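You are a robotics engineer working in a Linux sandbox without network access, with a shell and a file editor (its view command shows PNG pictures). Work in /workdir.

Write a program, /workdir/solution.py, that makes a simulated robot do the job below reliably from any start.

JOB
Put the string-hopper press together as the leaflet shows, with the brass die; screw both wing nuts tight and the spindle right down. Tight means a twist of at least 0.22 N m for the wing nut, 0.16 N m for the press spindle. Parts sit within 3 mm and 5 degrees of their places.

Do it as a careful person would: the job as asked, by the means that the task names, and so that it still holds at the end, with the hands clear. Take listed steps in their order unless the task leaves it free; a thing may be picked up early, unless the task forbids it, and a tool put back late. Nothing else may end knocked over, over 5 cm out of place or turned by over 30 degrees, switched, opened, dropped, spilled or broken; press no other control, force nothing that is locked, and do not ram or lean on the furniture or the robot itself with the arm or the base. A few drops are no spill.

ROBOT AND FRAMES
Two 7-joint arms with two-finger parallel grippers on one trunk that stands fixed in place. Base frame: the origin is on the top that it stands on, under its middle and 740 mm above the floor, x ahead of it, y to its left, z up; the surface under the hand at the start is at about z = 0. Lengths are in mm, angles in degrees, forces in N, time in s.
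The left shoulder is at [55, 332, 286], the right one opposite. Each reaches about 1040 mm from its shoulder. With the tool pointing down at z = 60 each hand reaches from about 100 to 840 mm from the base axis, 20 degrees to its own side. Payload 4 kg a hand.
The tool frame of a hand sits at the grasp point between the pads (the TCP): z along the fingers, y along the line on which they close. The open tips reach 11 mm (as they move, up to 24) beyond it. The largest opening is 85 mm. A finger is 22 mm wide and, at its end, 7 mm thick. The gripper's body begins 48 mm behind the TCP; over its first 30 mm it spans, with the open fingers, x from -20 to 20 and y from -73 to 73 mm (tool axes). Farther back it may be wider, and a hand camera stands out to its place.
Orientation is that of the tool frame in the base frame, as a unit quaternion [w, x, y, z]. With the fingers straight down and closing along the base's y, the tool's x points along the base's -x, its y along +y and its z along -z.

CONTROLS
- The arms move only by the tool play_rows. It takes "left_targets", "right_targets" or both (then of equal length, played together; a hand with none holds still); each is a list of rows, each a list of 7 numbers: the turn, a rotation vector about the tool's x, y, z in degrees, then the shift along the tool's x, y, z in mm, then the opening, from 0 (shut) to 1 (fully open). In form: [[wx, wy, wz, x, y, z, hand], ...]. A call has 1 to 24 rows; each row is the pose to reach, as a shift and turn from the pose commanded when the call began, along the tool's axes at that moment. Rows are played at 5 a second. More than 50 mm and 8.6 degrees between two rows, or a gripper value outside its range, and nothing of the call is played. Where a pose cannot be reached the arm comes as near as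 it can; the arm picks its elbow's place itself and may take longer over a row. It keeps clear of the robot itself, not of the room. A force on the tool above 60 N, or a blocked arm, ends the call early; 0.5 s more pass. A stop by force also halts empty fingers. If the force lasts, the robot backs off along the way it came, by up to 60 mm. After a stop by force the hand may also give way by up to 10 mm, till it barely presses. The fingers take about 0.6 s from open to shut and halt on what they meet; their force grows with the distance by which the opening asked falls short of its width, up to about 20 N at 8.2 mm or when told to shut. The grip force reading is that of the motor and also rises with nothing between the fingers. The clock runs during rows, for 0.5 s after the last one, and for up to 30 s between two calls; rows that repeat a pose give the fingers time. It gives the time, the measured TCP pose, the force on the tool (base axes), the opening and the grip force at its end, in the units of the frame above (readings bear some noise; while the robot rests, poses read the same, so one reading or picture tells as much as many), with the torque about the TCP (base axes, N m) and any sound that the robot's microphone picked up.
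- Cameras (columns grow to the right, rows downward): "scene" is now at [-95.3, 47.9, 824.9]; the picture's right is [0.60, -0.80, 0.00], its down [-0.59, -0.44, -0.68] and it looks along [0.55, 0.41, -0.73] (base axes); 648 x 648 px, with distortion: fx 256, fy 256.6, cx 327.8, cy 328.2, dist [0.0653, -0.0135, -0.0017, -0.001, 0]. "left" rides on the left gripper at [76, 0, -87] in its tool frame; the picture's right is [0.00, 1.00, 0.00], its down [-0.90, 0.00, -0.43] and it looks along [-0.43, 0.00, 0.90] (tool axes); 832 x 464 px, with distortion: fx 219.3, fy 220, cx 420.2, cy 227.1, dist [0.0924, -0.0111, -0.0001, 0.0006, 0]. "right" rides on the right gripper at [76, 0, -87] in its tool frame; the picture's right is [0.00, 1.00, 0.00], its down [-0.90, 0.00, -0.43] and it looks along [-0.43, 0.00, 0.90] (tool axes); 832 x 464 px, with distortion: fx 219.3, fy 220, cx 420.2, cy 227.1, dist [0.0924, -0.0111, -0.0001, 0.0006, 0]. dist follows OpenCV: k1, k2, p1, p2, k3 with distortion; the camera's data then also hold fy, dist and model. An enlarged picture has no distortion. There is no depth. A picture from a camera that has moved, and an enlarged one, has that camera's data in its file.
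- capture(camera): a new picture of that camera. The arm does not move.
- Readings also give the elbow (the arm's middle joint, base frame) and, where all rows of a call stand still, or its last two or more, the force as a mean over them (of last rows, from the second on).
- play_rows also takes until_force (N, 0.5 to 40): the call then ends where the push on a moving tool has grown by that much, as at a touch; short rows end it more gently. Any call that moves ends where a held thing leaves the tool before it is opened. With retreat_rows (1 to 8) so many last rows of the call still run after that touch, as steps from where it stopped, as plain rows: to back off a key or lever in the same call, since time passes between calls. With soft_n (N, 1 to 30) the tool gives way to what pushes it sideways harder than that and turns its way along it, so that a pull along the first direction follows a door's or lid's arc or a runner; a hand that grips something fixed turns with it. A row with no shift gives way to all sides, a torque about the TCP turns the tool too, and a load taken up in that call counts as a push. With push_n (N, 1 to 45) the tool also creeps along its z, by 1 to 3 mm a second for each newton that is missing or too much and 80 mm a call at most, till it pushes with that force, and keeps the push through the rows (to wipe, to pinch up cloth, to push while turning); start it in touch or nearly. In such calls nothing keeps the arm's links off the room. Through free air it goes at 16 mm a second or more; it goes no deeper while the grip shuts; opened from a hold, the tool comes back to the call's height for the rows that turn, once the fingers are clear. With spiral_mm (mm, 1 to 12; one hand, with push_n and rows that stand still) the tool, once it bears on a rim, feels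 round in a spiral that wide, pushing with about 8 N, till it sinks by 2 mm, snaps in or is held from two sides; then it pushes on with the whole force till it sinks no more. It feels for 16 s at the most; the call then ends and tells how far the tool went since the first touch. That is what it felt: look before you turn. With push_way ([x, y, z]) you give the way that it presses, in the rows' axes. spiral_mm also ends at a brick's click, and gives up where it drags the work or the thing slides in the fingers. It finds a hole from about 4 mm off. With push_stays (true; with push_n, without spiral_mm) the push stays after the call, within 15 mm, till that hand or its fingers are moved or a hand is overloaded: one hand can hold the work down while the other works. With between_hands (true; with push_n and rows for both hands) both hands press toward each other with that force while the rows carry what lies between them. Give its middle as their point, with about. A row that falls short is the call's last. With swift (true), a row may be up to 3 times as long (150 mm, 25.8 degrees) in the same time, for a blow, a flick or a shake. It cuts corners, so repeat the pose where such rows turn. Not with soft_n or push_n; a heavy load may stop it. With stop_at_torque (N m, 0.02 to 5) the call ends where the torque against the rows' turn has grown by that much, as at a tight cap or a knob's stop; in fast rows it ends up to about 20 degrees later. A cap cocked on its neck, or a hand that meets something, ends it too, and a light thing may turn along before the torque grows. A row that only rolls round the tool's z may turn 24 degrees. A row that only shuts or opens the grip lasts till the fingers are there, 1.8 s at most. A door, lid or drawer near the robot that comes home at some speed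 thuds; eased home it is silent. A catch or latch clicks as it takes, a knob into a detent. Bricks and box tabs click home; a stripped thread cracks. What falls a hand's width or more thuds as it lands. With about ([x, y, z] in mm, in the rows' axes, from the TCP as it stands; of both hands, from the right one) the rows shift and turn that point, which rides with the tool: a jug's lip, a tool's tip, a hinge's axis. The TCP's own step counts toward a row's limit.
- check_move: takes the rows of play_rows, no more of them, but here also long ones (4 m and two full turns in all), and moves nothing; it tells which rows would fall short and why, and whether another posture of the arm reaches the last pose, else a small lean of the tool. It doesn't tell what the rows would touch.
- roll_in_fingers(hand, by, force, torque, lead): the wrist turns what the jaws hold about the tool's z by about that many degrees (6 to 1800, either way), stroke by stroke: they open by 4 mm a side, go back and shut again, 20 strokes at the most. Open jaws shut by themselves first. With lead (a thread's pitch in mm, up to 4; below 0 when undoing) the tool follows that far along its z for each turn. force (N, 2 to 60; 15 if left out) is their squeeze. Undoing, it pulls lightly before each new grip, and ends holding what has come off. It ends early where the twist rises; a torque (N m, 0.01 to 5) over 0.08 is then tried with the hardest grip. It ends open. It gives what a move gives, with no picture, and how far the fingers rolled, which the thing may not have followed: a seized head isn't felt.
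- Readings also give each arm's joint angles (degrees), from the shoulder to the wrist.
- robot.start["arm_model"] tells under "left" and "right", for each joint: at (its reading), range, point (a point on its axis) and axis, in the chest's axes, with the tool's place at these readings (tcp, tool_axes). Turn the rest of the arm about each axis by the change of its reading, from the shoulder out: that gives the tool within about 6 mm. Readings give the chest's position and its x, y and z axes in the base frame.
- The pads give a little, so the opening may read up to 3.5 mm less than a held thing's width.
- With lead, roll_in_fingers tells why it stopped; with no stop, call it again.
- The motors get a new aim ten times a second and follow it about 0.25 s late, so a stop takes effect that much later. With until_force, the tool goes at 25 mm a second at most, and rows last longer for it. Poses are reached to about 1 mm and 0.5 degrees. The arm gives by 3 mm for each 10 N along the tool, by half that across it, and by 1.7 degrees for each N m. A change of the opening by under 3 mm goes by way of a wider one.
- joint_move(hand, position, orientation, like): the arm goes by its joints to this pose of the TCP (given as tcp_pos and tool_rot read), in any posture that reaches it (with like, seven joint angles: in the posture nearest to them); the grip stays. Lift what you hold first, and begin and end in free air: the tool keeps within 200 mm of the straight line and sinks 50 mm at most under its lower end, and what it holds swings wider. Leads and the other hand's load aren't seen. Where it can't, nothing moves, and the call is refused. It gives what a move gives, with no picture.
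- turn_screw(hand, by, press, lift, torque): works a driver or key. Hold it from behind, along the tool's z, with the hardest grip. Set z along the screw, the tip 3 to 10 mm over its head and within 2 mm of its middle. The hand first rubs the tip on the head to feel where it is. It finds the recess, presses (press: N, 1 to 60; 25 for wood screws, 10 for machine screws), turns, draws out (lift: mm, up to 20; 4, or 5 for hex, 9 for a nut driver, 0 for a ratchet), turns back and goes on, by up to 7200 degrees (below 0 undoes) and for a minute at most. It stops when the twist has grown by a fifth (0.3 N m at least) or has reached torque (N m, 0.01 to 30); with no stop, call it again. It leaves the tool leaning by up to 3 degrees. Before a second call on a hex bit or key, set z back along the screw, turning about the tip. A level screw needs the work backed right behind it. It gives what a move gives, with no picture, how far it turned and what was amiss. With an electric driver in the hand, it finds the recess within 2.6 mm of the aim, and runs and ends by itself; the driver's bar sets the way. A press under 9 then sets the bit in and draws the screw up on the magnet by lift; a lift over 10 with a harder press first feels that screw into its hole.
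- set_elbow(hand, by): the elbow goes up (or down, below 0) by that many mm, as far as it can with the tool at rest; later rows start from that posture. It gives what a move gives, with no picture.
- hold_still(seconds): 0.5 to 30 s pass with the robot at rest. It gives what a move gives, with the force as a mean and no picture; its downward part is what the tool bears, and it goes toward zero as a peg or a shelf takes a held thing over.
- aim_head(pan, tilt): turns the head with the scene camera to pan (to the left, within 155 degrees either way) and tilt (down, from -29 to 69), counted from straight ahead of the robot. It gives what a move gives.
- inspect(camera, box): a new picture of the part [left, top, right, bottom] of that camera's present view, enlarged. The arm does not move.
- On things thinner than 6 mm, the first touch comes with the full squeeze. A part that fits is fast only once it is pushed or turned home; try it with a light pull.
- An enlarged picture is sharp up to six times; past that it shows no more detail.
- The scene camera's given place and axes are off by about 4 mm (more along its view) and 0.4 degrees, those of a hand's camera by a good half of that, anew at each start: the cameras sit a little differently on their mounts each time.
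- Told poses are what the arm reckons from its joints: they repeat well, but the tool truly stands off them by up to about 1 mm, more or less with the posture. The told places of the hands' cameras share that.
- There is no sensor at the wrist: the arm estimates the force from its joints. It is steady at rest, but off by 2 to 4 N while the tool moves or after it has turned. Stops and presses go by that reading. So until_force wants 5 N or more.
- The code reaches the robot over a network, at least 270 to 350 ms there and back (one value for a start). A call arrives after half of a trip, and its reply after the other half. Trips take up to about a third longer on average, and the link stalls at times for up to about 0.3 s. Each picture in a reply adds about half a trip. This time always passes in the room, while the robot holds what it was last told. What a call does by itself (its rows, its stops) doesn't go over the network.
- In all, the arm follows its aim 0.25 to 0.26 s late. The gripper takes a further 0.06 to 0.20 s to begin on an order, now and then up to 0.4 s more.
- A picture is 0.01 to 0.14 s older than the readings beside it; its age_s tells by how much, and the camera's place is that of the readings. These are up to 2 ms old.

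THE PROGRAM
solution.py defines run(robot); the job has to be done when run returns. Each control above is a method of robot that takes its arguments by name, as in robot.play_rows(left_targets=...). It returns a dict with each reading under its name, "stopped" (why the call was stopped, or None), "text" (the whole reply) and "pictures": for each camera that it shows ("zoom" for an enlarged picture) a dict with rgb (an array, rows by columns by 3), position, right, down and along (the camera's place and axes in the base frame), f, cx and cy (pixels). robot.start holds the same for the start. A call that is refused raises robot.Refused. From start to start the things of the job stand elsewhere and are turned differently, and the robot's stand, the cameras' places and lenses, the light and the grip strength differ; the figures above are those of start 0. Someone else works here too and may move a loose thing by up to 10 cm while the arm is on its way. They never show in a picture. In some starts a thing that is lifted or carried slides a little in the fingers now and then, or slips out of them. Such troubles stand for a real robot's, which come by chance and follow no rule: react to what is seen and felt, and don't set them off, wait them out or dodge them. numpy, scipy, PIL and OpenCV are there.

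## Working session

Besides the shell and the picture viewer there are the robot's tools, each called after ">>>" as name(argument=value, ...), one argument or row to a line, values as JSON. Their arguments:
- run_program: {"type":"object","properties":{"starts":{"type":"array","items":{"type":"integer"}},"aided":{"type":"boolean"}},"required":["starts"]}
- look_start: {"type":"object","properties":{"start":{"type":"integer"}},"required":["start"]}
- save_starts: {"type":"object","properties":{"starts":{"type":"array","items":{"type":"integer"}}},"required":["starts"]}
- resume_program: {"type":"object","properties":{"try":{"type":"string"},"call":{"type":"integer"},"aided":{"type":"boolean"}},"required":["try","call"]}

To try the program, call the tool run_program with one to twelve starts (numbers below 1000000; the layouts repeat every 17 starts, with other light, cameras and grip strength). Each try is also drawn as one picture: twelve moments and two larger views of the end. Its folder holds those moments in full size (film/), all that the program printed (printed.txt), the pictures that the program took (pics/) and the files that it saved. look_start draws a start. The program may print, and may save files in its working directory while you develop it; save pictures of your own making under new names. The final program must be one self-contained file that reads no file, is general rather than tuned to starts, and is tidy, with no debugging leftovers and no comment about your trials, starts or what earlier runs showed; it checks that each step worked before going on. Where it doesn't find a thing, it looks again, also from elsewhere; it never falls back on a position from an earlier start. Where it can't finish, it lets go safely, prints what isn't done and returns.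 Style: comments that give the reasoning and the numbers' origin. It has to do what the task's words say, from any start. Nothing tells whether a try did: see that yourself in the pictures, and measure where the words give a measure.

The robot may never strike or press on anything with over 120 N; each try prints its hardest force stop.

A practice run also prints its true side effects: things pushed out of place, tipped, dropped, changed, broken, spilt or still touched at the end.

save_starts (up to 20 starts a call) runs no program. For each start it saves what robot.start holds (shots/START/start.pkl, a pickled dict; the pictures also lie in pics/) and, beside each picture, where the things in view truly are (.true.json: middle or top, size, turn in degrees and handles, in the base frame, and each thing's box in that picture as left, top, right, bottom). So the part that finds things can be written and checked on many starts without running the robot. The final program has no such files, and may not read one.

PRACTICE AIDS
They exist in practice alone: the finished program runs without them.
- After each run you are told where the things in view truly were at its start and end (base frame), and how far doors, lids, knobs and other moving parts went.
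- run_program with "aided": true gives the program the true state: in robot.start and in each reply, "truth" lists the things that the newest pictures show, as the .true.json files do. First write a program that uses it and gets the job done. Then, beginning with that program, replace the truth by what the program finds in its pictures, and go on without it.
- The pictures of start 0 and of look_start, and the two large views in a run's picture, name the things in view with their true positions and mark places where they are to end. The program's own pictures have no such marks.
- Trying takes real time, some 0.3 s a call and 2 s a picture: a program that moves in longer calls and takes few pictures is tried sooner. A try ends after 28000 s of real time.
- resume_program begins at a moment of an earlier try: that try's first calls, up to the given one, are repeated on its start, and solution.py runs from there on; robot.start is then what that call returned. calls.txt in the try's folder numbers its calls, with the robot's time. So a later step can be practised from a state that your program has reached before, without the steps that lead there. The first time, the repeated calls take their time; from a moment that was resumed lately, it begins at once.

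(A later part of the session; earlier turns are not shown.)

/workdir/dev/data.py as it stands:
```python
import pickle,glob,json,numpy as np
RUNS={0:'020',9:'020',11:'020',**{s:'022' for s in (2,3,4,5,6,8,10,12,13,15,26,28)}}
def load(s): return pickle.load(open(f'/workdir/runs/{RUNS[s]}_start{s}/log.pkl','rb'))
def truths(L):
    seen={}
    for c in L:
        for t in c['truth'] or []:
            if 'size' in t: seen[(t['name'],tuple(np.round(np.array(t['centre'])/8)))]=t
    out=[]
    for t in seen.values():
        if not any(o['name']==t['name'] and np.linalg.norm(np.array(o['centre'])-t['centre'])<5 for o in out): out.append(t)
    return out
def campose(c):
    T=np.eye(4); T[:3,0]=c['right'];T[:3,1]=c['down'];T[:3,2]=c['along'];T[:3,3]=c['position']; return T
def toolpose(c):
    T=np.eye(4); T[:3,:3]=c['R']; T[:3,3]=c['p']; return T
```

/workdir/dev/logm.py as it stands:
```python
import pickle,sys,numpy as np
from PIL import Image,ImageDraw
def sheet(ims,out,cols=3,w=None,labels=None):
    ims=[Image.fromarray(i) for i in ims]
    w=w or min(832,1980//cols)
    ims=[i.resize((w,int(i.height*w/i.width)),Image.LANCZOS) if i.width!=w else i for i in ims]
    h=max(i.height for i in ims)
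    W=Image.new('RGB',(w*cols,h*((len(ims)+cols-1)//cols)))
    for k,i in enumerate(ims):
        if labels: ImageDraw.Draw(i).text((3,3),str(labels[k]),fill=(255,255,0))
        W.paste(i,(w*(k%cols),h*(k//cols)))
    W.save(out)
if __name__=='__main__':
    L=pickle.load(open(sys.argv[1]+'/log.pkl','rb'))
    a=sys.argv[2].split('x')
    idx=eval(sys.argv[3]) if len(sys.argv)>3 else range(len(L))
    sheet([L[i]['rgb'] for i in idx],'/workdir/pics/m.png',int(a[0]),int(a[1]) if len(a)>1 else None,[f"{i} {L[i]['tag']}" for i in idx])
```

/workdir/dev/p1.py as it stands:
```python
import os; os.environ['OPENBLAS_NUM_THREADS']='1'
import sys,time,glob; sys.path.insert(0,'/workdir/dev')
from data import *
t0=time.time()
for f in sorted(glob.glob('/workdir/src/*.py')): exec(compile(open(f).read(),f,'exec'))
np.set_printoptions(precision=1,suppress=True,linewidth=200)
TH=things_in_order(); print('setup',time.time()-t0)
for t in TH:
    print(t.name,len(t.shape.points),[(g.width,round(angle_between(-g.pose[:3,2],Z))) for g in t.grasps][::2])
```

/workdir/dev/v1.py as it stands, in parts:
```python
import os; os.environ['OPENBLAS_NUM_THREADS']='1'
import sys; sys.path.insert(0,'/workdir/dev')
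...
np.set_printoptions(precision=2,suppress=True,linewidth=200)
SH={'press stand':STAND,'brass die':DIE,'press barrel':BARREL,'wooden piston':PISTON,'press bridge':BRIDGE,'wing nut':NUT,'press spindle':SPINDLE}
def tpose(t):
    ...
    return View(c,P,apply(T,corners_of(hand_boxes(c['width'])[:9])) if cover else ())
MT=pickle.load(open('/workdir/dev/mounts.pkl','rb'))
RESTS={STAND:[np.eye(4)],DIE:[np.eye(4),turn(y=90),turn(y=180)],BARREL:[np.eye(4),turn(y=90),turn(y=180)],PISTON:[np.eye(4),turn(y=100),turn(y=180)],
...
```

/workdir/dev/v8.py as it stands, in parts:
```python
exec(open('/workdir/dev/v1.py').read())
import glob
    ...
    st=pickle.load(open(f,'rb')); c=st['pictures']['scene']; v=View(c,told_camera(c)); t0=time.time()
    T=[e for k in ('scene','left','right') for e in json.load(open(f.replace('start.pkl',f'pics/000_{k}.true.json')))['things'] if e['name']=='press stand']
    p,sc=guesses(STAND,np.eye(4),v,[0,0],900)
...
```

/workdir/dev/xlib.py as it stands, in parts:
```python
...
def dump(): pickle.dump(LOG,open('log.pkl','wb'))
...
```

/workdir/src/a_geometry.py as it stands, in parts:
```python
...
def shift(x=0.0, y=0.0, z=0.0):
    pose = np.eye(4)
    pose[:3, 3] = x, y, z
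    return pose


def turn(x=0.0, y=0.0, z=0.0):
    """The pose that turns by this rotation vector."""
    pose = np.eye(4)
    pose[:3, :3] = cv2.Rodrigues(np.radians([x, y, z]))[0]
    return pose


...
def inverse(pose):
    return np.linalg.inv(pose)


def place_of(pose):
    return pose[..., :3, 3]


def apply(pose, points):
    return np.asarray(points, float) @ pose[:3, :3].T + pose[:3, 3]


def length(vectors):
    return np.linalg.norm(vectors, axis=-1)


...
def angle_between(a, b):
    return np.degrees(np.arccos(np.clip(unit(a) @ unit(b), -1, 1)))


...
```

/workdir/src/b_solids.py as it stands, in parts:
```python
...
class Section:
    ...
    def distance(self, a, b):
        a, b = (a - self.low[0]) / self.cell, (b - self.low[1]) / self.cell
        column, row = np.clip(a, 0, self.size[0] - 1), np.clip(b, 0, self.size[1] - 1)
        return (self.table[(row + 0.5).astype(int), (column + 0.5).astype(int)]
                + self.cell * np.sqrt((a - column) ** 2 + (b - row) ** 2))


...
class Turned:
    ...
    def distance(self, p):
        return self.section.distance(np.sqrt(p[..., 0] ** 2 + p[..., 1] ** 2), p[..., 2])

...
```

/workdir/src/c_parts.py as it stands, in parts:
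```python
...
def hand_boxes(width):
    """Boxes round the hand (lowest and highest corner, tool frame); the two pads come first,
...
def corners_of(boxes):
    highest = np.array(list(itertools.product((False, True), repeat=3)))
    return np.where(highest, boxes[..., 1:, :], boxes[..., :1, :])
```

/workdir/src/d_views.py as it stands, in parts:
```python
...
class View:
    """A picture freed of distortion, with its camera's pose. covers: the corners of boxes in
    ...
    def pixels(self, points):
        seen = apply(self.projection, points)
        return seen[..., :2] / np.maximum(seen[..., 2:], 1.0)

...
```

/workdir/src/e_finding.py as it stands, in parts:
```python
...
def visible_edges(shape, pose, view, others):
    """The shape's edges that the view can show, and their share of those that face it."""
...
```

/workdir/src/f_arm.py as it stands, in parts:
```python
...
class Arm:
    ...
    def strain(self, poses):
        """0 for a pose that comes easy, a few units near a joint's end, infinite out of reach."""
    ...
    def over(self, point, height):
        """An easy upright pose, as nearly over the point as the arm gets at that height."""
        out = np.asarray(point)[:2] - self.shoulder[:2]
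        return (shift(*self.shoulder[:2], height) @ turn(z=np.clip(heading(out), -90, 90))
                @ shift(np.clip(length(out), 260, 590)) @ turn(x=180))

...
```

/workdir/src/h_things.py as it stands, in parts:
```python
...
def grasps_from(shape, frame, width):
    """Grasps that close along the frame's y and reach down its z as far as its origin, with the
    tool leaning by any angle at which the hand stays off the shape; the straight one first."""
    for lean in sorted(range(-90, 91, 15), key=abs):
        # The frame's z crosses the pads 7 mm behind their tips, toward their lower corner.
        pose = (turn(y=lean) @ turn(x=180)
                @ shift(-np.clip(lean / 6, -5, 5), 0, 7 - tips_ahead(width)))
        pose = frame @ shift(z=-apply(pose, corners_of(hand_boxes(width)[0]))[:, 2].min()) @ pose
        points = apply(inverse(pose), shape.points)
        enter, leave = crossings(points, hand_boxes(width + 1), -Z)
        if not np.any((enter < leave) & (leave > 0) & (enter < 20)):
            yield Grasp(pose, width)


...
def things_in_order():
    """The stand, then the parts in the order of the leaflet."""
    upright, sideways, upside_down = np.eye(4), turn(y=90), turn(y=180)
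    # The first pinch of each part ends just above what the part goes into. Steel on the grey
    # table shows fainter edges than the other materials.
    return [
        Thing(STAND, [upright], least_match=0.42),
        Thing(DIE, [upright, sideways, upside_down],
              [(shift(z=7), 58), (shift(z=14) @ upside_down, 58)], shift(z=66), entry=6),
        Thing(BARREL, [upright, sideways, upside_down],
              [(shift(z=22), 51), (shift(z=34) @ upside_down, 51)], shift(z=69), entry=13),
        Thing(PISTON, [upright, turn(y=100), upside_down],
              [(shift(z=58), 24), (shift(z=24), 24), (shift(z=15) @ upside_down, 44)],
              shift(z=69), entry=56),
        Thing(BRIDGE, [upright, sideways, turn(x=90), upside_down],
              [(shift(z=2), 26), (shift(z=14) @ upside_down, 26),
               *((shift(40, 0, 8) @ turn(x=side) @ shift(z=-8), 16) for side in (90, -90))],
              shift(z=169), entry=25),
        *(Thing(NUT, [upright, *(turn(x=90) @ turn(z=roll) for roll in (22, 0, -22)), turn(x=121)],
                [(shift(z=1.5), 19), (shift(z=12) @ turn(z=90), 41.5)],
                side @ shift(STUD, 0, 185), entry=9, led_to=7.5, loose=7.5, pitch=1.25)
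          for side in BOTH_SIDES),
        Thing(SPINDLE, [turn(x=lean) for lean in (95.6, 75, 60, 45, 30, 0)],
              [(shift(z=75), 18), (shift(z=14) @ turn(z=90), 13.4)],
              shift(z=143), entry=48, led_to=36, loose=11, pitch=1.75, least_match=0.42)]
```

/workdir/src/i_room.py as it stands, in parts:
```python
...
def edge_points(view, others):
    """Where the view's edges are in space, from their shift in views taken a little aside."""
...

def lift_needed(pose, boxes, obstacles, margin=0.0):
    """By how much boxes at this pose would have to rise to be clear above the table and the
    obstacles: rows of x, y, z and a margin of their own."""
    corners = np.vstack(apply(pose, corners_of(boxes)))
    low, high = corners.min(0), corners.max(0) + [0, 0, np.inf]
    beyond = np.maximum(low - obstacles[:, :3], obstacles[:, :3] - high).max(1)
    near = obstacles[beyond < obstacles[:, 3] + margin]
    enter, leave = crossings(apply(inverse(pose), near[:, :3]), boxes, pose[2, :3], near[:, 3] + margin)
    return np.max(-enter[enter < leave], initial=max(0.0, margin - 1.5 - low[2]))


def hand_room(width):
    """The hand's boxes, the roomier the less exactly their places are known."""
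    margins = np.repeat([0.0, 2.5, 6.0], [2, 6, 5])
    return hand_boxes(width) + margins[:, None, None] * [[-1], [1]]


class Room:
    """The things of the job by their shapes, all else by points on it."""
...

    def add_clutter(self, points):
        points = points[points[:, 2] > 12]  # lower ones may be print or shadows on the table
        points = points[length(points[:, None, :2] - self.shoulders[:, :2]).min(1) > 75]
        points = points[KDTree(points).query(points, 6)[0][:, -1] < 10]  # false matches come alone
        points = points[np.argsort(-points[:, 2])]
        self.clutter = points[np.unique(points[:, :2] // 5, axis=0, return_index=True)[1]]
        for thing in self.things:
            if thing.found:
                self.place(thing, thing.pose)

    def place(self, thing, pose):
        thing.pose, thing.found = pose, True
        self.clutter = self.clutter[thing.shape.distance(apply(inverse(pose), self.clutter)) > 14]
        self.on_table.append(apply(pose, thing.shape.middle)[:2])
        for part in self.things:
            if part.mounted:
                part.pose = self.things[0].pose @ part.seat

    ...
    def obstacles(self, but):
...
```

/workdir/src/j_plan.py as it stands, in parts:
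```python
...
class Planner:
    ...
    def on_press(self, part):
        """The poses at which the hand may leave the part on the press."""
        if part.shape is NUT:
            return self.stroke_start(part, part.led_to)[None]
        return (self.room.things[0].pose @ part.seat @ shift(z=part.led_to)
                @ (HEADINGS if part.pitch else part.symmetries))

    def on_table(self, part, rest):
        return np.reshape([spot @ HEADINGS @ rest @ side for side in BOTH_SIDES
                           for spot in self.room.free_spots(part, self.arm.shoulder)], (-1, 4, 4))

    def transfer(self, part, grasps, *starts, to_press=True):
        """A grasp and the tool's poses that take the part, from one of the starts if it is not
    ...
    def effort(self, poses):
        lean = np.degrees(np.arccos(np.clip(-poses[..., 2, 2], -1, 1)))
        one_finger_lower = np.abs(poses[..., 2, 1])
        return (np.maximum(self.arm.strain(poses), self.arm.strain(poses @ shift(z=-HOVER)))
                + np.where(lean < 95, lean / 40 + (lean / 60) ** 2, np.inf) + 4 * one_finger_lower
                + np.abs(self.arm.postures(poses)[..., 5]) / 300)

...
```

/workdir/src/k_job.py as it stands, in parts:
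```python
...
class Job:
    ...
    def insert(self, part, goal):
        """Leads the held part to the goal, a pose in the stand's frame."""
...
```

```bash
cd /workdir && sed -i 's/hand_boxes(width + 1), -Z)/hand_boxes(width + 1), Z)/; s/(leave > 0) & (enter < 20)/(leave > -1) \& (enter < 20)/' src/h_things.py && python3 dev/p1.py
```

```text
setup 0.7637801170349121
stand 2431 []
brass die 949 [(58, 0), (58, 15), (58, 30), (58, 45), (58, 60), (58, 75), (58, 90), (58, 165), (58, 150), (58, 135), (58, 120), (58, 105), (58, 90)]
barrel 880 [(51, 0), (51, 15), (51, 45), (51, 60), (51, 75), (51, 90), (51, 165), (51, 150), (51, 120), (51, 105), (51, 90)]
piston 634 [(24, 0), (24, 15), (24, 30), (24, 45), (24, 60), (24, 75), (24, 90), (24, 60), (24, 75), (24, 90), (44, 165), (44, 150), (44, 135), (44, 120), (44, 105), (44, 90)]
bridge 621 [(26, 0), (26, 15), (26, 30), (26, 45), (26, 165), (26, 150), (26, 135), (16, 90), (16, 90), (16, 90), (16, 90), (16, 90), (16, 90)]
wing nut 428 [(19, 0), (19, 15), (19, 30), (19, 45), (19, 60), (19, 75), (19, 90), (41.5, 15), (41.5, 30), (41.5, 45), (41.5, 60), (41.5, 75), (41.5, 90)]
wing nut 428 [(19, 0), (19, 15), (19, 30), (19, 45), (19, 60), (19, 75), (19, 90), (41.5, 15), (41.5, 30), (41.5, 45), (41.5, 60), (41.5, 75), (41.5, 90)]
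spindle 438 [(18, 0), (18, 15), (18, 30), (18, 45), (13.4, 60), (13.4, 75), (13.4, 90)]
```

```bash
cd /workdir && sed -i 's/(shift(z=22), 51), (shift(z=34) @ upside_down, 51)/(shift(z=28), 51), (shift(z=28) @ upside_down, 51)/' src/h_things.py && cat > dev/p0.py <<'E'
import os; os.environ['OPENBLAS_NUM_THREADS']='1'
import sys,time,glob; sys.path.insert(0,'/workdir/dev')
from data import *
from logm import sheet
for f in sorted(glob.glob('/workdir/src/*.py')): exec(compile(open(f).read(),f,'exec'))
np.set_printoptions(precision=1,suppress=True,linewidth=200)
SH={'press stand':STAND,'brass die':DIE,'press barrel':BARREL,'wooden piston':PISTON,'press bridge':BRIDGE,'wing nut':NUT,'press spindle':SPINDLE}
def tpose(t):
    sh=SH[t['name']]
    if sh is SPINDLE: return shift(*t['centre'])@turn(z=t['yaw'])@turn(x=t['tilt'])@shift(z=-45)
    return shift(*t['centre'][:2])@turn(z=t['yaw'])
def overlay(v,sh,pose,im=None,col=(0,255,255),others=()):
    im=v.rgb.copy() if im is None else im
    e,_=visible_edges(sh,pose,v,others)
    for p in v.pixels(apply(pose,e[:,:3])): cv2.circle(im,(int(p[0]*8),int(p[1]*8)),8,col,-1,cv2.LINE_AA,3)
    return im
class Fake:
    start=pickle.load(open('/workdir/shots/0/start.pkl','rb')); n=0
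    def check_move(self,**k): self.n+=1; return {'text':''}
def cloud(s):
    f=f'/tmp/cloud{s}.pkl'
    if not os.path.exists(f):
        L=load(s); MT=pickle.load(open('/workdir/dev/mounts.pkl','rb')); M0=inverse(toolpose(L[1]))@campose(L[1]); P=[]
        for k in range(4):
            vs=[View(c,campose(c)@inverse(M0)@MT[s],apply(toolpose(c),corners_of(hand_boxes(c['width'])[:9]))) for c in L if c['stop']==k and c['tag'].startswith('wide')]
            P.append(edge_points(vs[0],vs[1:]))
        pickle.dump((np.vstack(P),truths(L),L[0]['side']),open(f,'wb'))
    return pickle.load(open(f,'rb'))
def world(s):
    P,TT,side=cloud(s); rb=Fake(); TH=things_in_order(); arms={k:Arm(rb,k) for k in ('left','right')}; arm=arms[side]
    room=Room(TH,[a.shoulder for a in arms.values()]); TT=list(TT)
    for t in TH:
        k=next(i for i,x in enumerate(TT) if SH.get(x['name']) is t.shape); room.place(t,tpose(TT.pop(k)))
    room.add_clutter(P); arm.pose=arm.over(place_of(TH[0].pose),360)
    return rb,TH,arm,room,Planner(arm,room)
def lean(p): return round(angle_between(p[:3,2],-Z))
E
cat > dev/p1.py <<'E'
exec(open('/workdir/dev/p0.py').read())
for s in RUNS:
    rb,TH,arm,room,pl=world(s); out=[]; t0=time.time()
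    for part in TH[1:]:
        for k in range(4):
            try: g,(a,b),on=pl.transfer(part,part.grasps,part.pose@part.symmetries)
            except Trouble: out.append(part.name+' FAIL'); break
            arm.pose=a; pts=part.shape.points
            w=pl.way(shift(z=part.entry+25-part.led_to)@b,[(np.eye(4),hand_room(g.width)),(inverse(g.pose),np.array([[pts.min(0),pts.max(0)]]))],part,35)
            out.append(f"{part.name[-4:]} {lean(a)}/{lean(b)}{'' if on else ' T'} s{arm.strain(np.array(w)).max():.1f} h{int(np.array(w)[:,2,3].max())}")
            arm.pose=b@shift(z=-45); room.place(part,b@inverse(g.pose))
            if on: part.mounted=True; room.place(part,part.pose); break
    print(s,len(room.clutter),' | '.join(out),rb.n,round(time.time()-t0,1))
E
python3 dev/p1.py
```

```text
0 2654  die 0/0 s0.0 h214 | rrel 0/0 s0.0 h261 | ston 0/0 s0.0 h295 | idge 0/0 s0.0 h245 |  nut 30/30 T s0.0 h63 |  nut 30/30 T s0.0 h63 |  nut 30/30 T s0.0 h63 |  nut 30/30 T s0.0 h63 |  nut 45/45 T s0.0 h62 |  nut 0/0 s0.5 h245 | spindle FAIL 20 1.3
9 2588  die 15/15 T s0.0 h161 |  die 0/0 T s0.0 h71 |  die 0/0 T s0.0 h71 |  die 0/0 T s0.0 h71 | rrel 15/15 s0.3 h264 | ston 15/15 s0.0 h297 | idge 15/15 s0.2 h250 |  nut 0/0 s0.4 h245 |  nut 30/30 T s0.1 h187 |  nut 0/0 s0.7 h245 | spindle FAIL 20 2.2
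11 3253  die 0/0 s0.0 h239 | rrel 0/0 s0.0 h261 | ston 0/0 s0.0 h232 | idge 15/15 s0.4 h247 |  nut 0/0 s0.6 h245 |  nut 45/45 T s0.0 h75 |  nut 0/0 s0.3 h245 | spindle FAIL 14 1.5
2 2472  die 0/0 s0.0 h239 | rrel 30/30 T s0.0 h242 | rrel 0/0 s0.0 h236 | ston 0/0 s0.0 h232 | bridge FAIL |  nut 15/15 T s0.1 h63 |  nut 0/0 s0.8 h245 |  nut 15/15 T s0.1 h79 |  nut 0/0 s0.8 h245 | spindle FAIL 16 1.6
3 3209  die 0/0 s0.0 h228 | rrel 0/0 s0.0 h261 | ston 0/0 s0.0 h295 | bridge FAIL |  nut 30/30 T s0.0 h86 |  nut 0/0 s0.0 h245 | wing nut FAIL | spindle FAIL 10 1.5
4 2804  die 0/0 T s0.0 h120 |  die 0/0 T s0.0 h64 |  die 0/0 T s0.0 h64 |  die 0/0 T s0.0 h64 | rrel 60/60 s0.2 h262 | ston 15/15 s0.0 h297 | bridge FAIL |  nut 0/0 s0.0 h245 |  nut 0/0 s0.0 h245 | spindle FAIL 16 2.3
5 3254  die 0/0 s0.0 h239 | rrel 0/0 s0.0 h261 | ston 0/0 s0.0 h232 | idge 0/0 s0.0 h245 |  nut 15/15 T s0.3 h169 |  nut 0/0 s0.0 h245 |  nut 0/0 s0.9 h245 | ndle 6/6 T s0.0 h110 | ndle 6/6 T s0.0 h73 | ndle 6/6 T s0.0 h73 | ndle 6/6 T s0.0 h73 22 1.7
6 3148  die 0/0 s0.0 h239 | rrel 0/0 s0.0 h156 | ston 0/0 s0.0 h295 | idge 0/0 s0.0 h245 |  nut 0/0 s0.1 h245 | wing nut FAIL | spindle FAIL 10 0.7
8 3204  die 0/0 s0.5 h228 | rrel 0/0 s0.0 h261 | ston 0/0 s0.0 h295 | bridge FAIL |  nut 15/15 T s0.1 h78 |  nut 0/0 s0.2 h245 |  nut 15/15 T s0.0 h225 |  nut 15/15 T s0.0 h99 |  nut 0/0 T s0.0 h103 |  nut 0/0 s0.0 h245 | ndle 6/90 s0.1 h305 20 1.5
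10 2719  die 0/0 s0.0 h239 | rrel 0/0 s0.0 h236 | ston 0/0 s0.0 h232 | idge 0/0 s0.0 h245 |  nut 15/15 T s0.0 h201 |  nut 0/0 s0.7 h245 | wing nut FAIL | spindle FAIL 12 1.0
12 3251  die 15/15 T s0.0 h168 |  die 0/0 s1.3 h239 | rrel 0/0 s0.0 h197 | ston 0/0 s0.0 h232 | idge 0/0 s0.0 h245 | wing nut FAIL |  nut 30/30 T s0.2 h110 |  nut 15/15 T s0.0 h74 |  nut 0/0 s0.9 h245 | ndle 21/21 T s0.0 h107 | ndle 21/21 T s0.0 h68 | ndle 21/21 T s0.0 h68 | ndle 21/21 T s0.0 h68 24 2.3
13 3100  die 15/15 T s0.2 h157 |  die 0/0 s0.6 h220 | rrel 0/0 s0.0 h261 | ston 0/0 s0.0 h295 | idge 0/0 s0.0 h245 | wing nut FAIL | wing nut FAIL | spindle FAIL 10 1.1
15 3170  die 0/0 s0.0 h239 | rrel 0/0 s0.0 h172 | ston 0/0 s0.0 h295 | idge 0/0 s0.0 h245 |  nut 30/30 T s0.0 h196 |  nut 0/0 s1.3 h245 | wing nut FAIL | spindle FAIL 12 1.1
26 2789  die 15/15 T s0.0 h105 |  die 0/0 T s0.0 h67 |  die 0/0 T s0.0 h62 |  die 0/0 T s0.0 h62 | rrel 15/15 s0.3 h264 | ston 15/15 s0.0 h297 | idge 15/15 s0.2 h250 |  nut 0/0 T s0.0 h94 |  nut 0/0 T s0.0 h94 |  nut 0/0 T s0.0 h94 |  nut 0/0 T s0.0 h94 |  nut 15/15 T s0.0 h63 |  nut 15/15 T s0.0 h63 |  nut 15/15 T s0.0 h63 |  nut 15/15 T s0.0 h63 | spindle FAIL 30 2.0
28 2984  die 0/0 s0.0 h239 | rrel 0/0 s0.0 h261 | ston 0/0 s0.0 h232 | idge 0/0 s0.0 h245 |  nut 0/0 s0.6 h245 |  nut 45/45 T s0.0 h75 |  nut 0/0 s0.8 h245 | spindle FAIL 14 1.3
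```

```bash
cd /workdir && cat >> dev/p0.py <<'E'
def plot(room,TH,k=1.3,n=950):
    st=place_of(TH[0].pose); im=np.full((n,n,3),255,np.uint8); px=lambda p:(int(n/2+k*(p[0]-st[0])),int(n/2-k*(p[1]-st[1])))
    for t in TH:
        if t.pose is not None:
            for p in apply(t.pose,t.shape.points): cv2.circle(im,px(p),0,(0,0,0),-1)
    for p in room.columns: cv2.circle(im,px(p),1,(0,0,0),-1)
    for p in room.clutter[np.argsort(room.clutter[:,2])]:
        cv2.circle(im,px(p),2,cv2.applyColorMap(np.uint8([[255*(min(p[2],270)/270)**.5]]),cv2.COLORMAP_JET)[0,0,::-1].tolist(),-1)
    return im
E
cat > dev/p2.py <<'E'
exec(open('/workdir/dev/p0.py').read())
ims=[]
for s in map(int,sys.argv[1:]):
    rb,TH,arm,room,pl=world(s); ims.append(plot(room,TH))
sheet(ims,'/workdir/pics/m.png',2,950)
E
python3 dev/p2.py 0 13 4 3
```

```text
(no output)
```

View /workdir/pics/m.png

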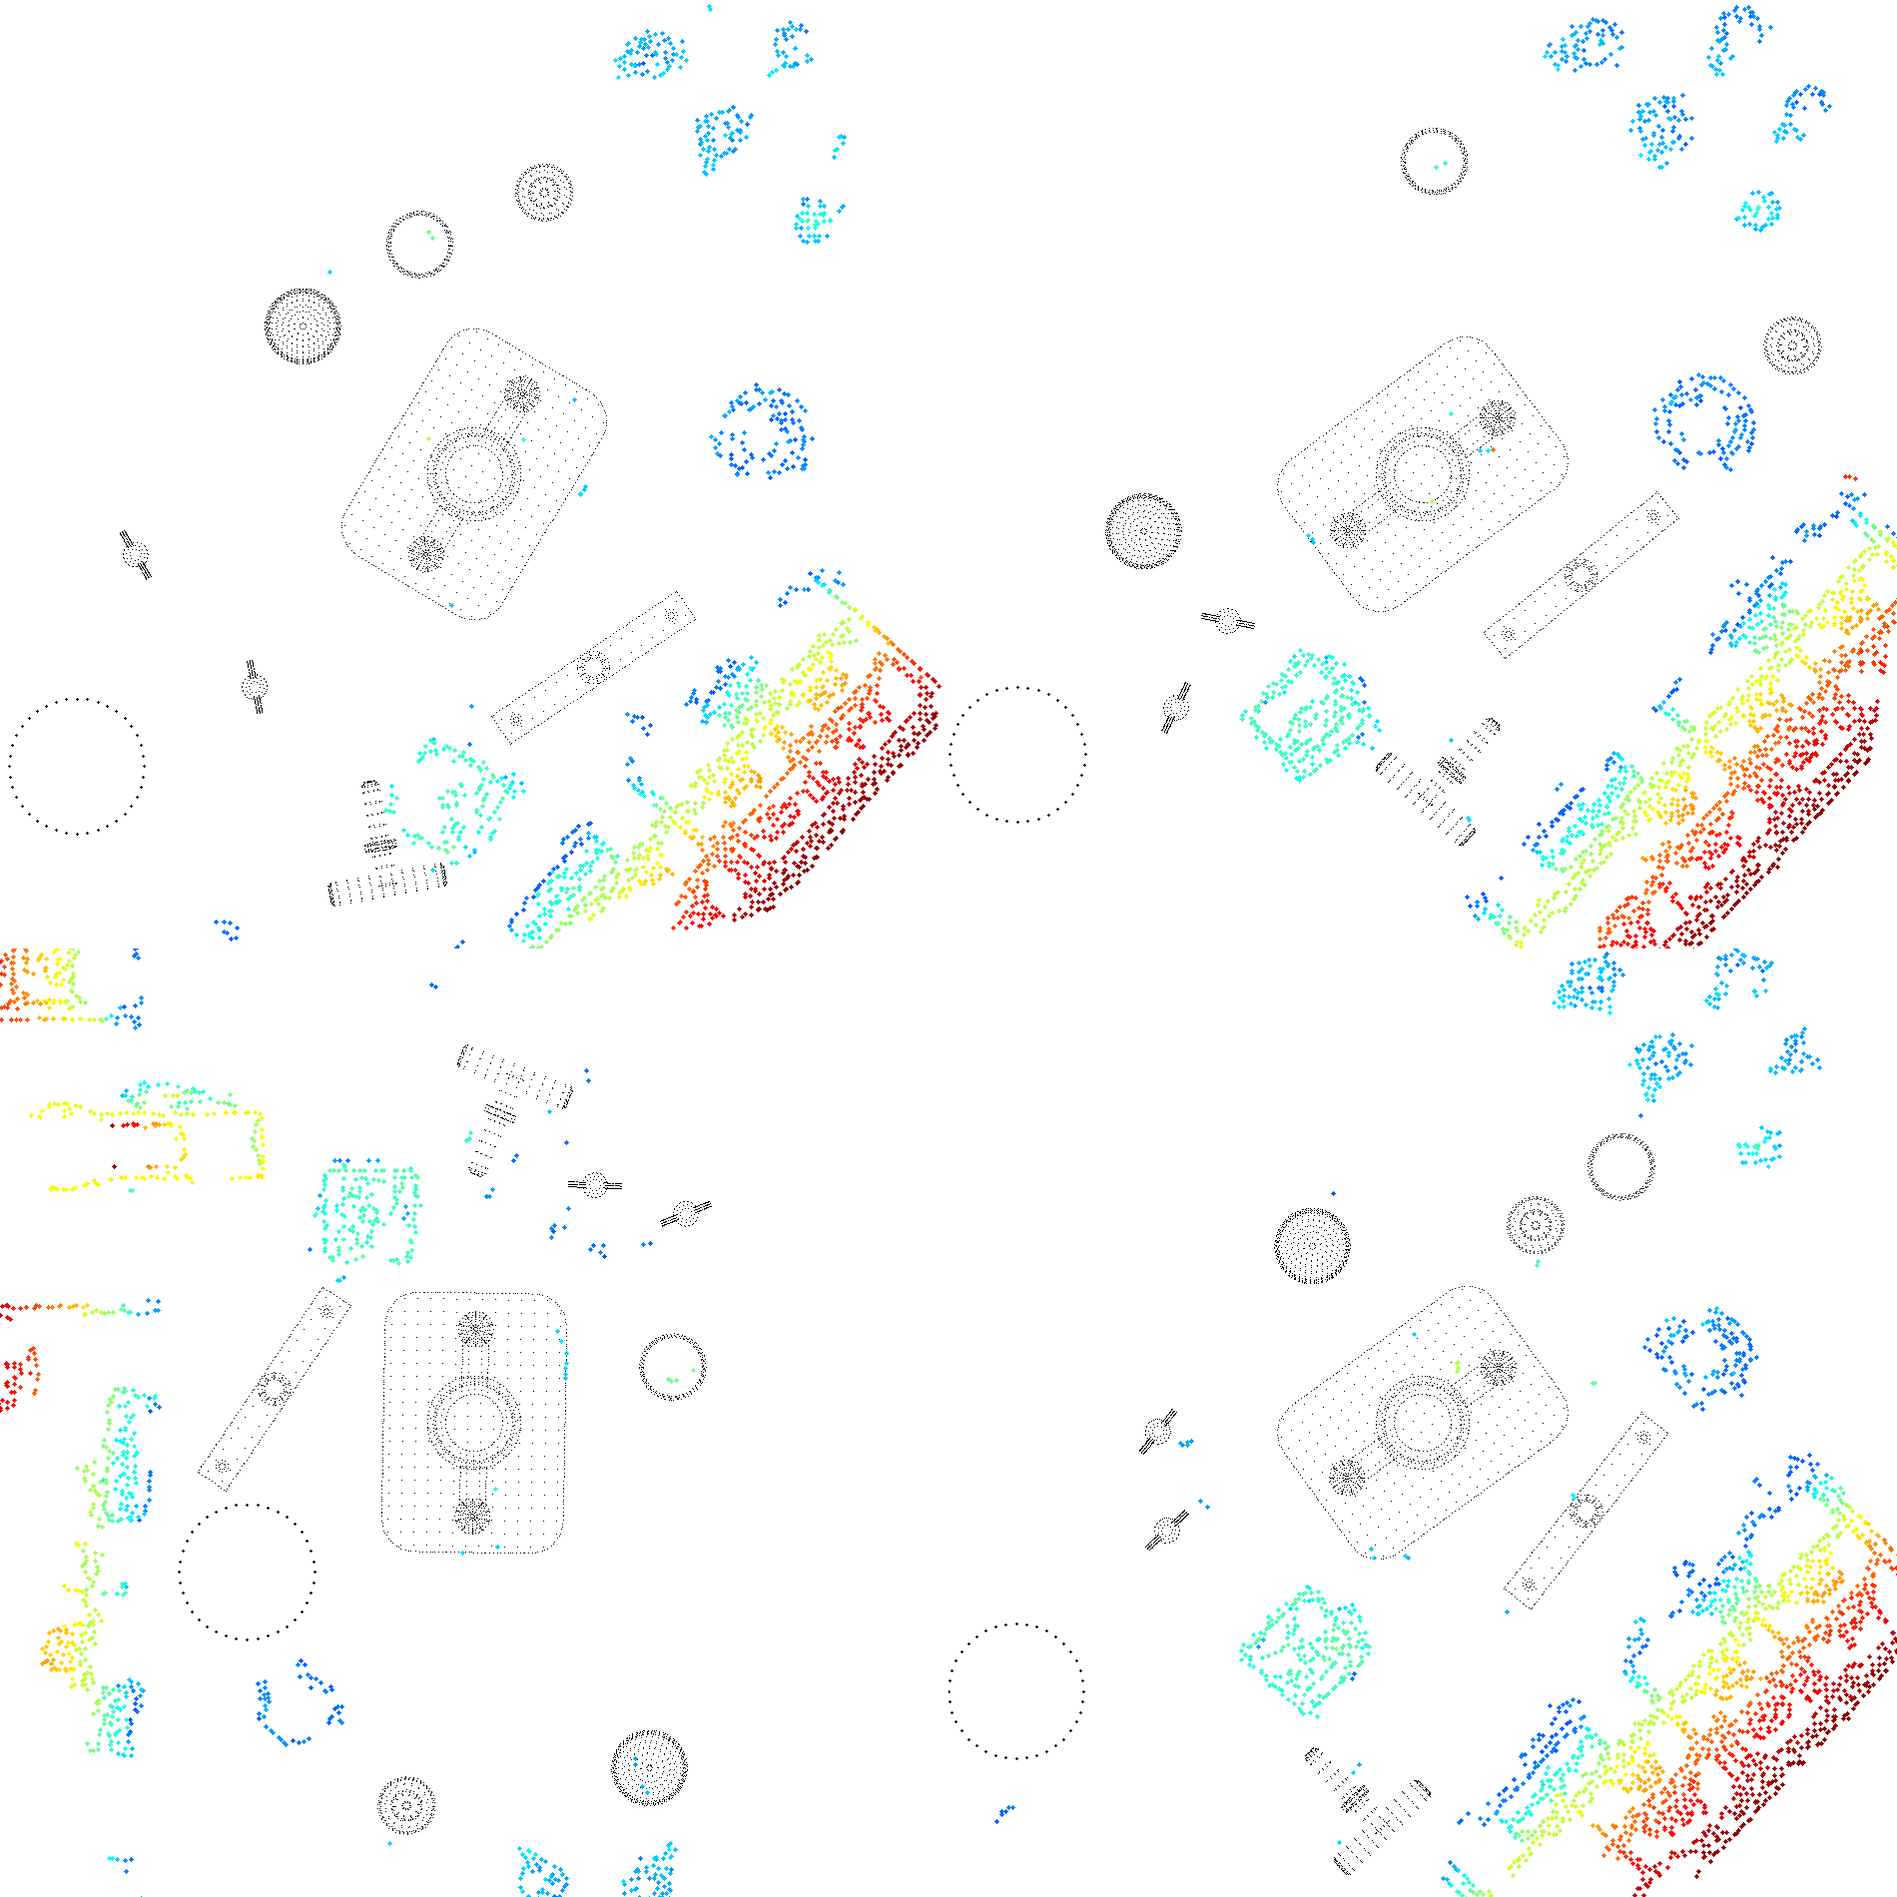

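```bash
cd /workdir && python3 - <<'E'
s=open('src/i_room.py').read()
old=s[s.index("    def add_clutter"):s.index("        self.on_table.append")]
new='''    def add_clutter(self, points):
        points = points[points[:, 2] > 12]  # lower ones may be print or shadows on the table
        points = points[length(points[:, None, :2] - self.shoulders[:, :2]).min(1) > 75]
        points = crowded(points[np.argsort(-points[:, 2])], 6, 10)
        self.clutter = points[np.unique(points[:, :2] // 5, axis=0, return_index=True)[1]]
        for thing in self.things:
            if thing.found:
                self.place(thing, thing.pose)

    def place(self, thing, pose):
        """Notes where a thing is. Its shape takes the place of the points on it and of strays."""
        thing.pose, thing.found = pose, True
        gaps = thing.shape.distance(apply(inverse(pose), self.clutter))
        self.clutter = self.clutter[(gaps > 14) & ((gaps > 60) | in_crowd(self.clutter, self.clutter[gaps > 14], 10, 20))]
'''
s=s.replace(old,new).replace("points = crowded(points[np.argsort(-points[:, 2])], 6, 10)","points = points[in_crowd(points, points, 6, 10)]\n        points = points[np.argsort(-points[:, 2])]  # of each patch of 5 mm, the highest is kept")
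s=s.replace('''def lift_needed''','''def in_crowd(points, crowd, count, mm):
    """Whether each point has so many of the crowd that near; false matches come alone."""
    return KDTree(crowd).query(points, count)[0][:, -1] < mm


def lift_needed''')
open('src/i_room.py','w').write(s)
s=open('src/h_things.py').read()
s=s.replace("(shift(z=14) @ turn(z=90), 13.4)],","""(shift(z=14) @ turn(z=90), 13.4),
               *((shift(end, 0, 81) @ turn(x=90) @ shift(z=-7), 18) for end in (21, -21))],""")
open('src/h_things.py','w').write(s)
E
python3 dev/p1.py; python3 -c "
import pickle
print(pickle.load(open('shots/0/start.pkl','rb'))['arm_model']['left']['range'])"
```

```text
0 2604  die 0/0 s0.0 h214 | rrel 0/0 s0.0 h261 | ston 0/0 s0.0 h295 | idge 0/0 s0.0 h245 |  nut 30/30 T s0.0 h63 |  nut 30/30 T s0.0 h63 |  nut 30/30 T s0.0 h63 |  nut 30/30 T s0.0 h63 |  nut 45/45 T s0.0 h65 |  nut 0/0 s0.5 h245 | ndle 16/90 s0.4 h300 22 1.5
9 2554  die 15/15 T s0.0 h67 |  die 15/15 T s0.0 h105 |  die 15/15 T s0.0 h73 |  die 0/0 T s0.0 h62 | rrel 15/15 s0.3 h264 | ston 15/15 s0.0 h297 | idge 15/15 s0.2 h250 |  nut 0/0 s0.7 h245 |  nut 15/15 T s0.0 h63 |  nut 15/15 T s0.0 h63 |  nut 15/15 T s0.0 h63 |  nut 15/15 T s0.0 h63 | ndle 45/90 s0.1 h311 26 2.5
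11 3221  die 0/0 s0.0 h239 | rrel 0/0 s0.0 h261 | ston 0/0 s0.0 h232 | idge 15/15 s0.4 h247 |  nut 0/0 s0.6 h245 |  nut 45/45 T s0.0 h75 |  nut 0/0 s0.3 h245 | ndle 52/90 s0.1 h319 16 1.7
2 2427  die 0/0 s0.0 h239 | rrel 0/0 s0.0 h236 | ston 0/0 s0.0 h232 | idge 0/0 s0.0 h245 |  nut 15/15 T s0.1 h241 |  nut 0/0 s0.0 h245 |  nut 15/15 T s0.1 h265 |  nut 0/0 s0.0 h254 | ndle 6/90 s0.0 h313 18 2.1
3 3167  die 0/0 s0.0 h203 | rrel 0/0 s0.0 h261 | ston 0/0 s0.0 h295 | idge 0/0 s0.0 h245 |  nut 15/15 T s0.0 h241 |  nut 0/0 s0.0 h245 |  nut 45/45 T s0.1 h71 |  nut 15/15 T s0.0 h257 |  nut 0/0 s0.0 h245 | ndle 6/90 s0.6 h295 20 2.0
4 2742  die 0/0 T s0.0 h103 |  die 0/0 T s0.0 h75 |  die 0/0 T s0.0 h62 |  die 0/0 T s0.0 h62 | rrel 15/15 s0.0 h234 | ston 15/15 s0.0 h297 | bridge FAIL |  nut 0/0 s0.0 h245 |  nut 0/0 s0.0 h245 | ndle 31/60 s0.8 h295 18 2.4
5 3213  die 0/0 s0.0 h239 | rrel 0/0 s0.0 h261 | ston 0/0 s0.0 h232 | idge 0/0 s0.0 h245 |  nut 15/15 T s0.3 h169 |  nut 0/0 s0.0 h245 |  nut 0/0 s0.9 h245 | ndle 45/90 s0.7 h312 16 2.0
6 3124  die 0/0 s0.0 h239 | rrel 0/0 s0.0 h156 | ston 0/0 s0.0 h295 | idge 0/0 s0.0 h245 |  nut 0/0 s0.4 h245 |  nut 15/15 T s0.0 h224 |  nut 0/0 s1.0 h245 | spindle FAIL 14 1.3
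8 3174  die 0/0 s0.6 h228 | rrel 0/0 s0.0 h261 | ston 0/0 s0.0 h295 | idge 15/15 s0.0 h247 |  nut 15/15 T s0.1 h63 |  nut 0/0 s1.2 h245 |  nut 15/15 T s0.0 h254 |  nut 0/0 s0.0 h245 | ndle 6/90 s0.1 h305 18 1.8
10 2695  die 0/0 s0.0 h239 | rrel 0/0 s0.0 h236 | ston 0/0 s0.0 h232 | idge 0/0 s0.0 h245 |  nut 15/15 T s0.0 h201 |  nut 0/0 s0.7 h245 | wing nut FAIL | ndle 36/60 s0.4 h298 14 1.5
12 3227  die 15/15 T s0.0 h168 |  die 0/0 s1.3 h239 | rrel 0/0 s0.0 h197 | ston 0/0 s0.0 h232 | idge 0/0 s0.0 h245 | wing nut FAIL |  nut 30/30 T s0.2 h110 |  nut 15/15 T s0.0 h74 |  nut 0/0 s0.9 h245 | ndle 6/90 s0.1 h308 18 2.3
13 3070  die 15/15 T s0.2 h157 |  die 0/0 s0.6 h203 | rrel 0/0 s0.0 h261 | ston 0/0 s0.0 h295 | idge 0/0 s0.0 h245 | wing nut FAIL | wing nut FAIL | ndle 6/90 s0.0 h273 12 1.9
15 3143  die 0/0 s0.0 h239 | rrel 0/0 s0.0 h172 | ston 0/0 s0.0 h295 | idge 0/0 s0.0 h245 |  nut 45/45 T s0.0 h74 |  nut 0/0 s1.3 h245 |  nut 30/30 T s0.0 h219 |  nut 15/15 T s0.2 h265 |  nut 0/0 s0.0 h245 | ndle 6/90 s0.0 h319 20 1.7
26 2756  die 15/15 T s0.0 h105 |  die 15/15 T s0.0 h64 |  die 0/0 T s0.0 h62 |  die 0/0 T s0.0 h62 | rrel 15/15 s0.3 h264 | ston 15/15 s0.0 h297 | idge 15/15 s0.2 h250 |  nut 0/0 s0.7 h245 |  nut 15/15 T s0.0 h63 |  nut 15/15 T s0.0 h63 |  nut 15/15 T s0.0 h63 |  nut 15/15 T s0.0 h63 | ndle 45/90 s0.1 h311 26 2.3
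28 2953  die 0/0 s0.0 h239 | rrel 0/0 s0.0 h261 | ston 0/0 s0.0 h232 | idge 0/0 s0.0 h245 |  nut 0/0 s0.6 h245 |  nut 45/45 T s0.0 h75 |  nut 0/0 s0.3 h245 | ndle 52/90 s0.1 h319 16 1.3
[[-175.0, 175.0], [-126.0, 126.0], [-175.0, 175.0], [2.0, 145.0], [-175.0, 175.0], [-117.0, 117.0], [-175.0, 175.0]]
```

```bash
cd /workdir && cat > dev/p3.py <<'E'
exec(open('/workdir/dev/p0.py').read())
def why(s,i,where,n=6):
    rb,TH,arm,room,pl=world(s); part=TH[i]
    for t in TH[1:i]: t.mounted=True; room.place(t,TH[0].pose@t.seat)
    P=pl.on_press(part) if where=='press' else part.pose@part.symmetries
    ob=np.vstack([room.obstacles(part),room.columns]); res=[]
    for g in part.grasps:
        for p in P@g.pose:
            e=pl.effort(p)
            if not np.isfinite(e): continue
            worst=(0,)
            for back,w in [(0,g.width)]+[(b,g.width+14) for b in (0,15,30,50,75,100)]:
                for k,b in enumerate(hand_room(w)):
                    l=lift_needed(shift(z=1.5)@p@shift(z=-back),b[None],ob)
                    if l>worst[0]: worst=(round(float(l),1),back,k)
            res.append((worst,g.width,lean(p),round(float(e),1)))
    print(s,part.name,where,'r',length((place_of(P[0])-arm.shoulder)[:2]).round(),len(res),sorted(res)[:n])
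why(0,5,'press');why(9,6,'press');why(9,1,'press');why(4,1,'press');why(4,4,'pick');why(10,6,'pick');why(12,5,'pick');why(13,5,'pick');why(13,6,'pick');why(6,7,'pick');why(6,7,'press')
E
python3 dev/p3.py;  python3 dev/p2.py 6 10 12 9
```

```text
0 wing nut press r 447.0 11 [((0,), 19, 0, 0.3), ((0,), 19, 15, 0.7), ((0,), 19, 15, 0.8), ((0,), 19, 30, 1.2), ((0,), 19, 30, 1.4), ((0,), 19, 45, 1.8)]
9 wing nut press r 193.0 10 [((0,), 19, 0, 0.3), ((0,), 19, 15, 0.6), ((0,), 19, 15, 0.8), ((0,), 19, 30, 1.1), ((0,), 19, 30, 1.7), ((0,), 19, 45, 1.8)]
9 brass die press r 154.0 86 [((0,), 58, 60, 2.5), ((0,), 58, 75, 3.9), ((49.7, 0, 11), 58, 30, 1.2), ((50.2, 15, 8), 58, 30, 1.1), ((51.1, 0, 11), 58, 30, 1.7), ((63.4, 0, 4), 58, 75, 4.1)]
4 brass die press r 209.0 101 [((5.0, 15, 11), 58, 60, 2.6), ((21.6, 0, 9), 58, 15, 0.5), ((25.5, 30, 8), 58, 15, 0.5), ((25.5, 30, 8), 58, 15, 1.5), ((25.5, 30, 8), 58, 15, 2.0), ((38.0, 0, 10), 58, 15, 1.8)]
4 bridge pick r 143.0 21 [((23.3, 0, 11), 26, 30, 1.1), ((59.3, 0, 11), 26, 45, 1.7), ((213.8, 15, 9), 16, 90, 8.8), ((238.8, 0, 9), 16, 90, 8.8), ((238.8, 0, 9), 16, 90, 8.9), ((238.8, 50, 9), 16, 90, 8.8)]
10 wing nut pick r 121.0 13 [((19.6, 0, 11), 19, 45, 1.9), ((50.0, 0, 11), 19, 60, 2.5), ((80.0, 75, 11), 41.5, 30, 1.5), ((87.5, 0, 11), 19, 90, 4.5), ((109.6, 0, 11), 19, 75, 3.4), ((140.1, 0, 11), 19, 90, 4.6)]
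12 wing nut pick r 252.0 15 [((21.3, 0, 4), 19, 15, 0.6), ((21.3, 0, 5), 19, 15, 1.8), ((24.6, 0, 11), 19, 60, 2.6), ((31.5, 0, 4), 19, 30, 1.0), ((42.3, 0, 4), 19, 45, 1.7), ((58.2, 0, 11), 19, 75, 3.5)]
13 wing nut pick r 127.0 14 [((2.1, 0, 11), 41.5, 30, 1.7), ((32.5, 0, 11), 41.5, 45, 1.7), ((47.8, 15, 12), 19, 30, 1.9), ((74.8, 0, 11), 41.5, 60, 2.5), ((122.2, 0, 12), 19, 45, 1.7), ((171.5, 0, 12), 19, 60, 2.5)]
13 wing nut pick r 192.0 14 [((8.4, 0, 4), 19, 15, 1.8), ((16.0, 75, 8), 41.5, 15, 1.7), ((48.8, 0, 8), 41.5, 75, 3.7), ((58.2, 0, 11), 19, 75, 4.0), ((82.6, 50, 8), 19, 30, 1.0), ((87.5, 0, 11), 19, 90, 5.1)]
6 spindle pick r 115.0 8 [((23.7, 0, 11), 18, 31, 1.8), ((59.7, 0, 11), 18, 45, 2.2), ((61.8, 0, 11), 18, 45, 2.2), ((97.0, 0, 11), 18, 60, 3.0), ((114.2, 0, 12), 13.4, 36, 1.3), ((198.6, 0, 9), 18, 75, 3.9)]
6 spindle press r 396.0 251 [((0,), 13.4, 60, 2.6), ((0,), 13.4, 60, 2.6), ((0,), 13.4, 60, 2.6), ((0,), 13.4, 60, 2.7), ((0,), 13.4, 60, 2.7), ((0,), 13.4, 60, 2.7)]
```

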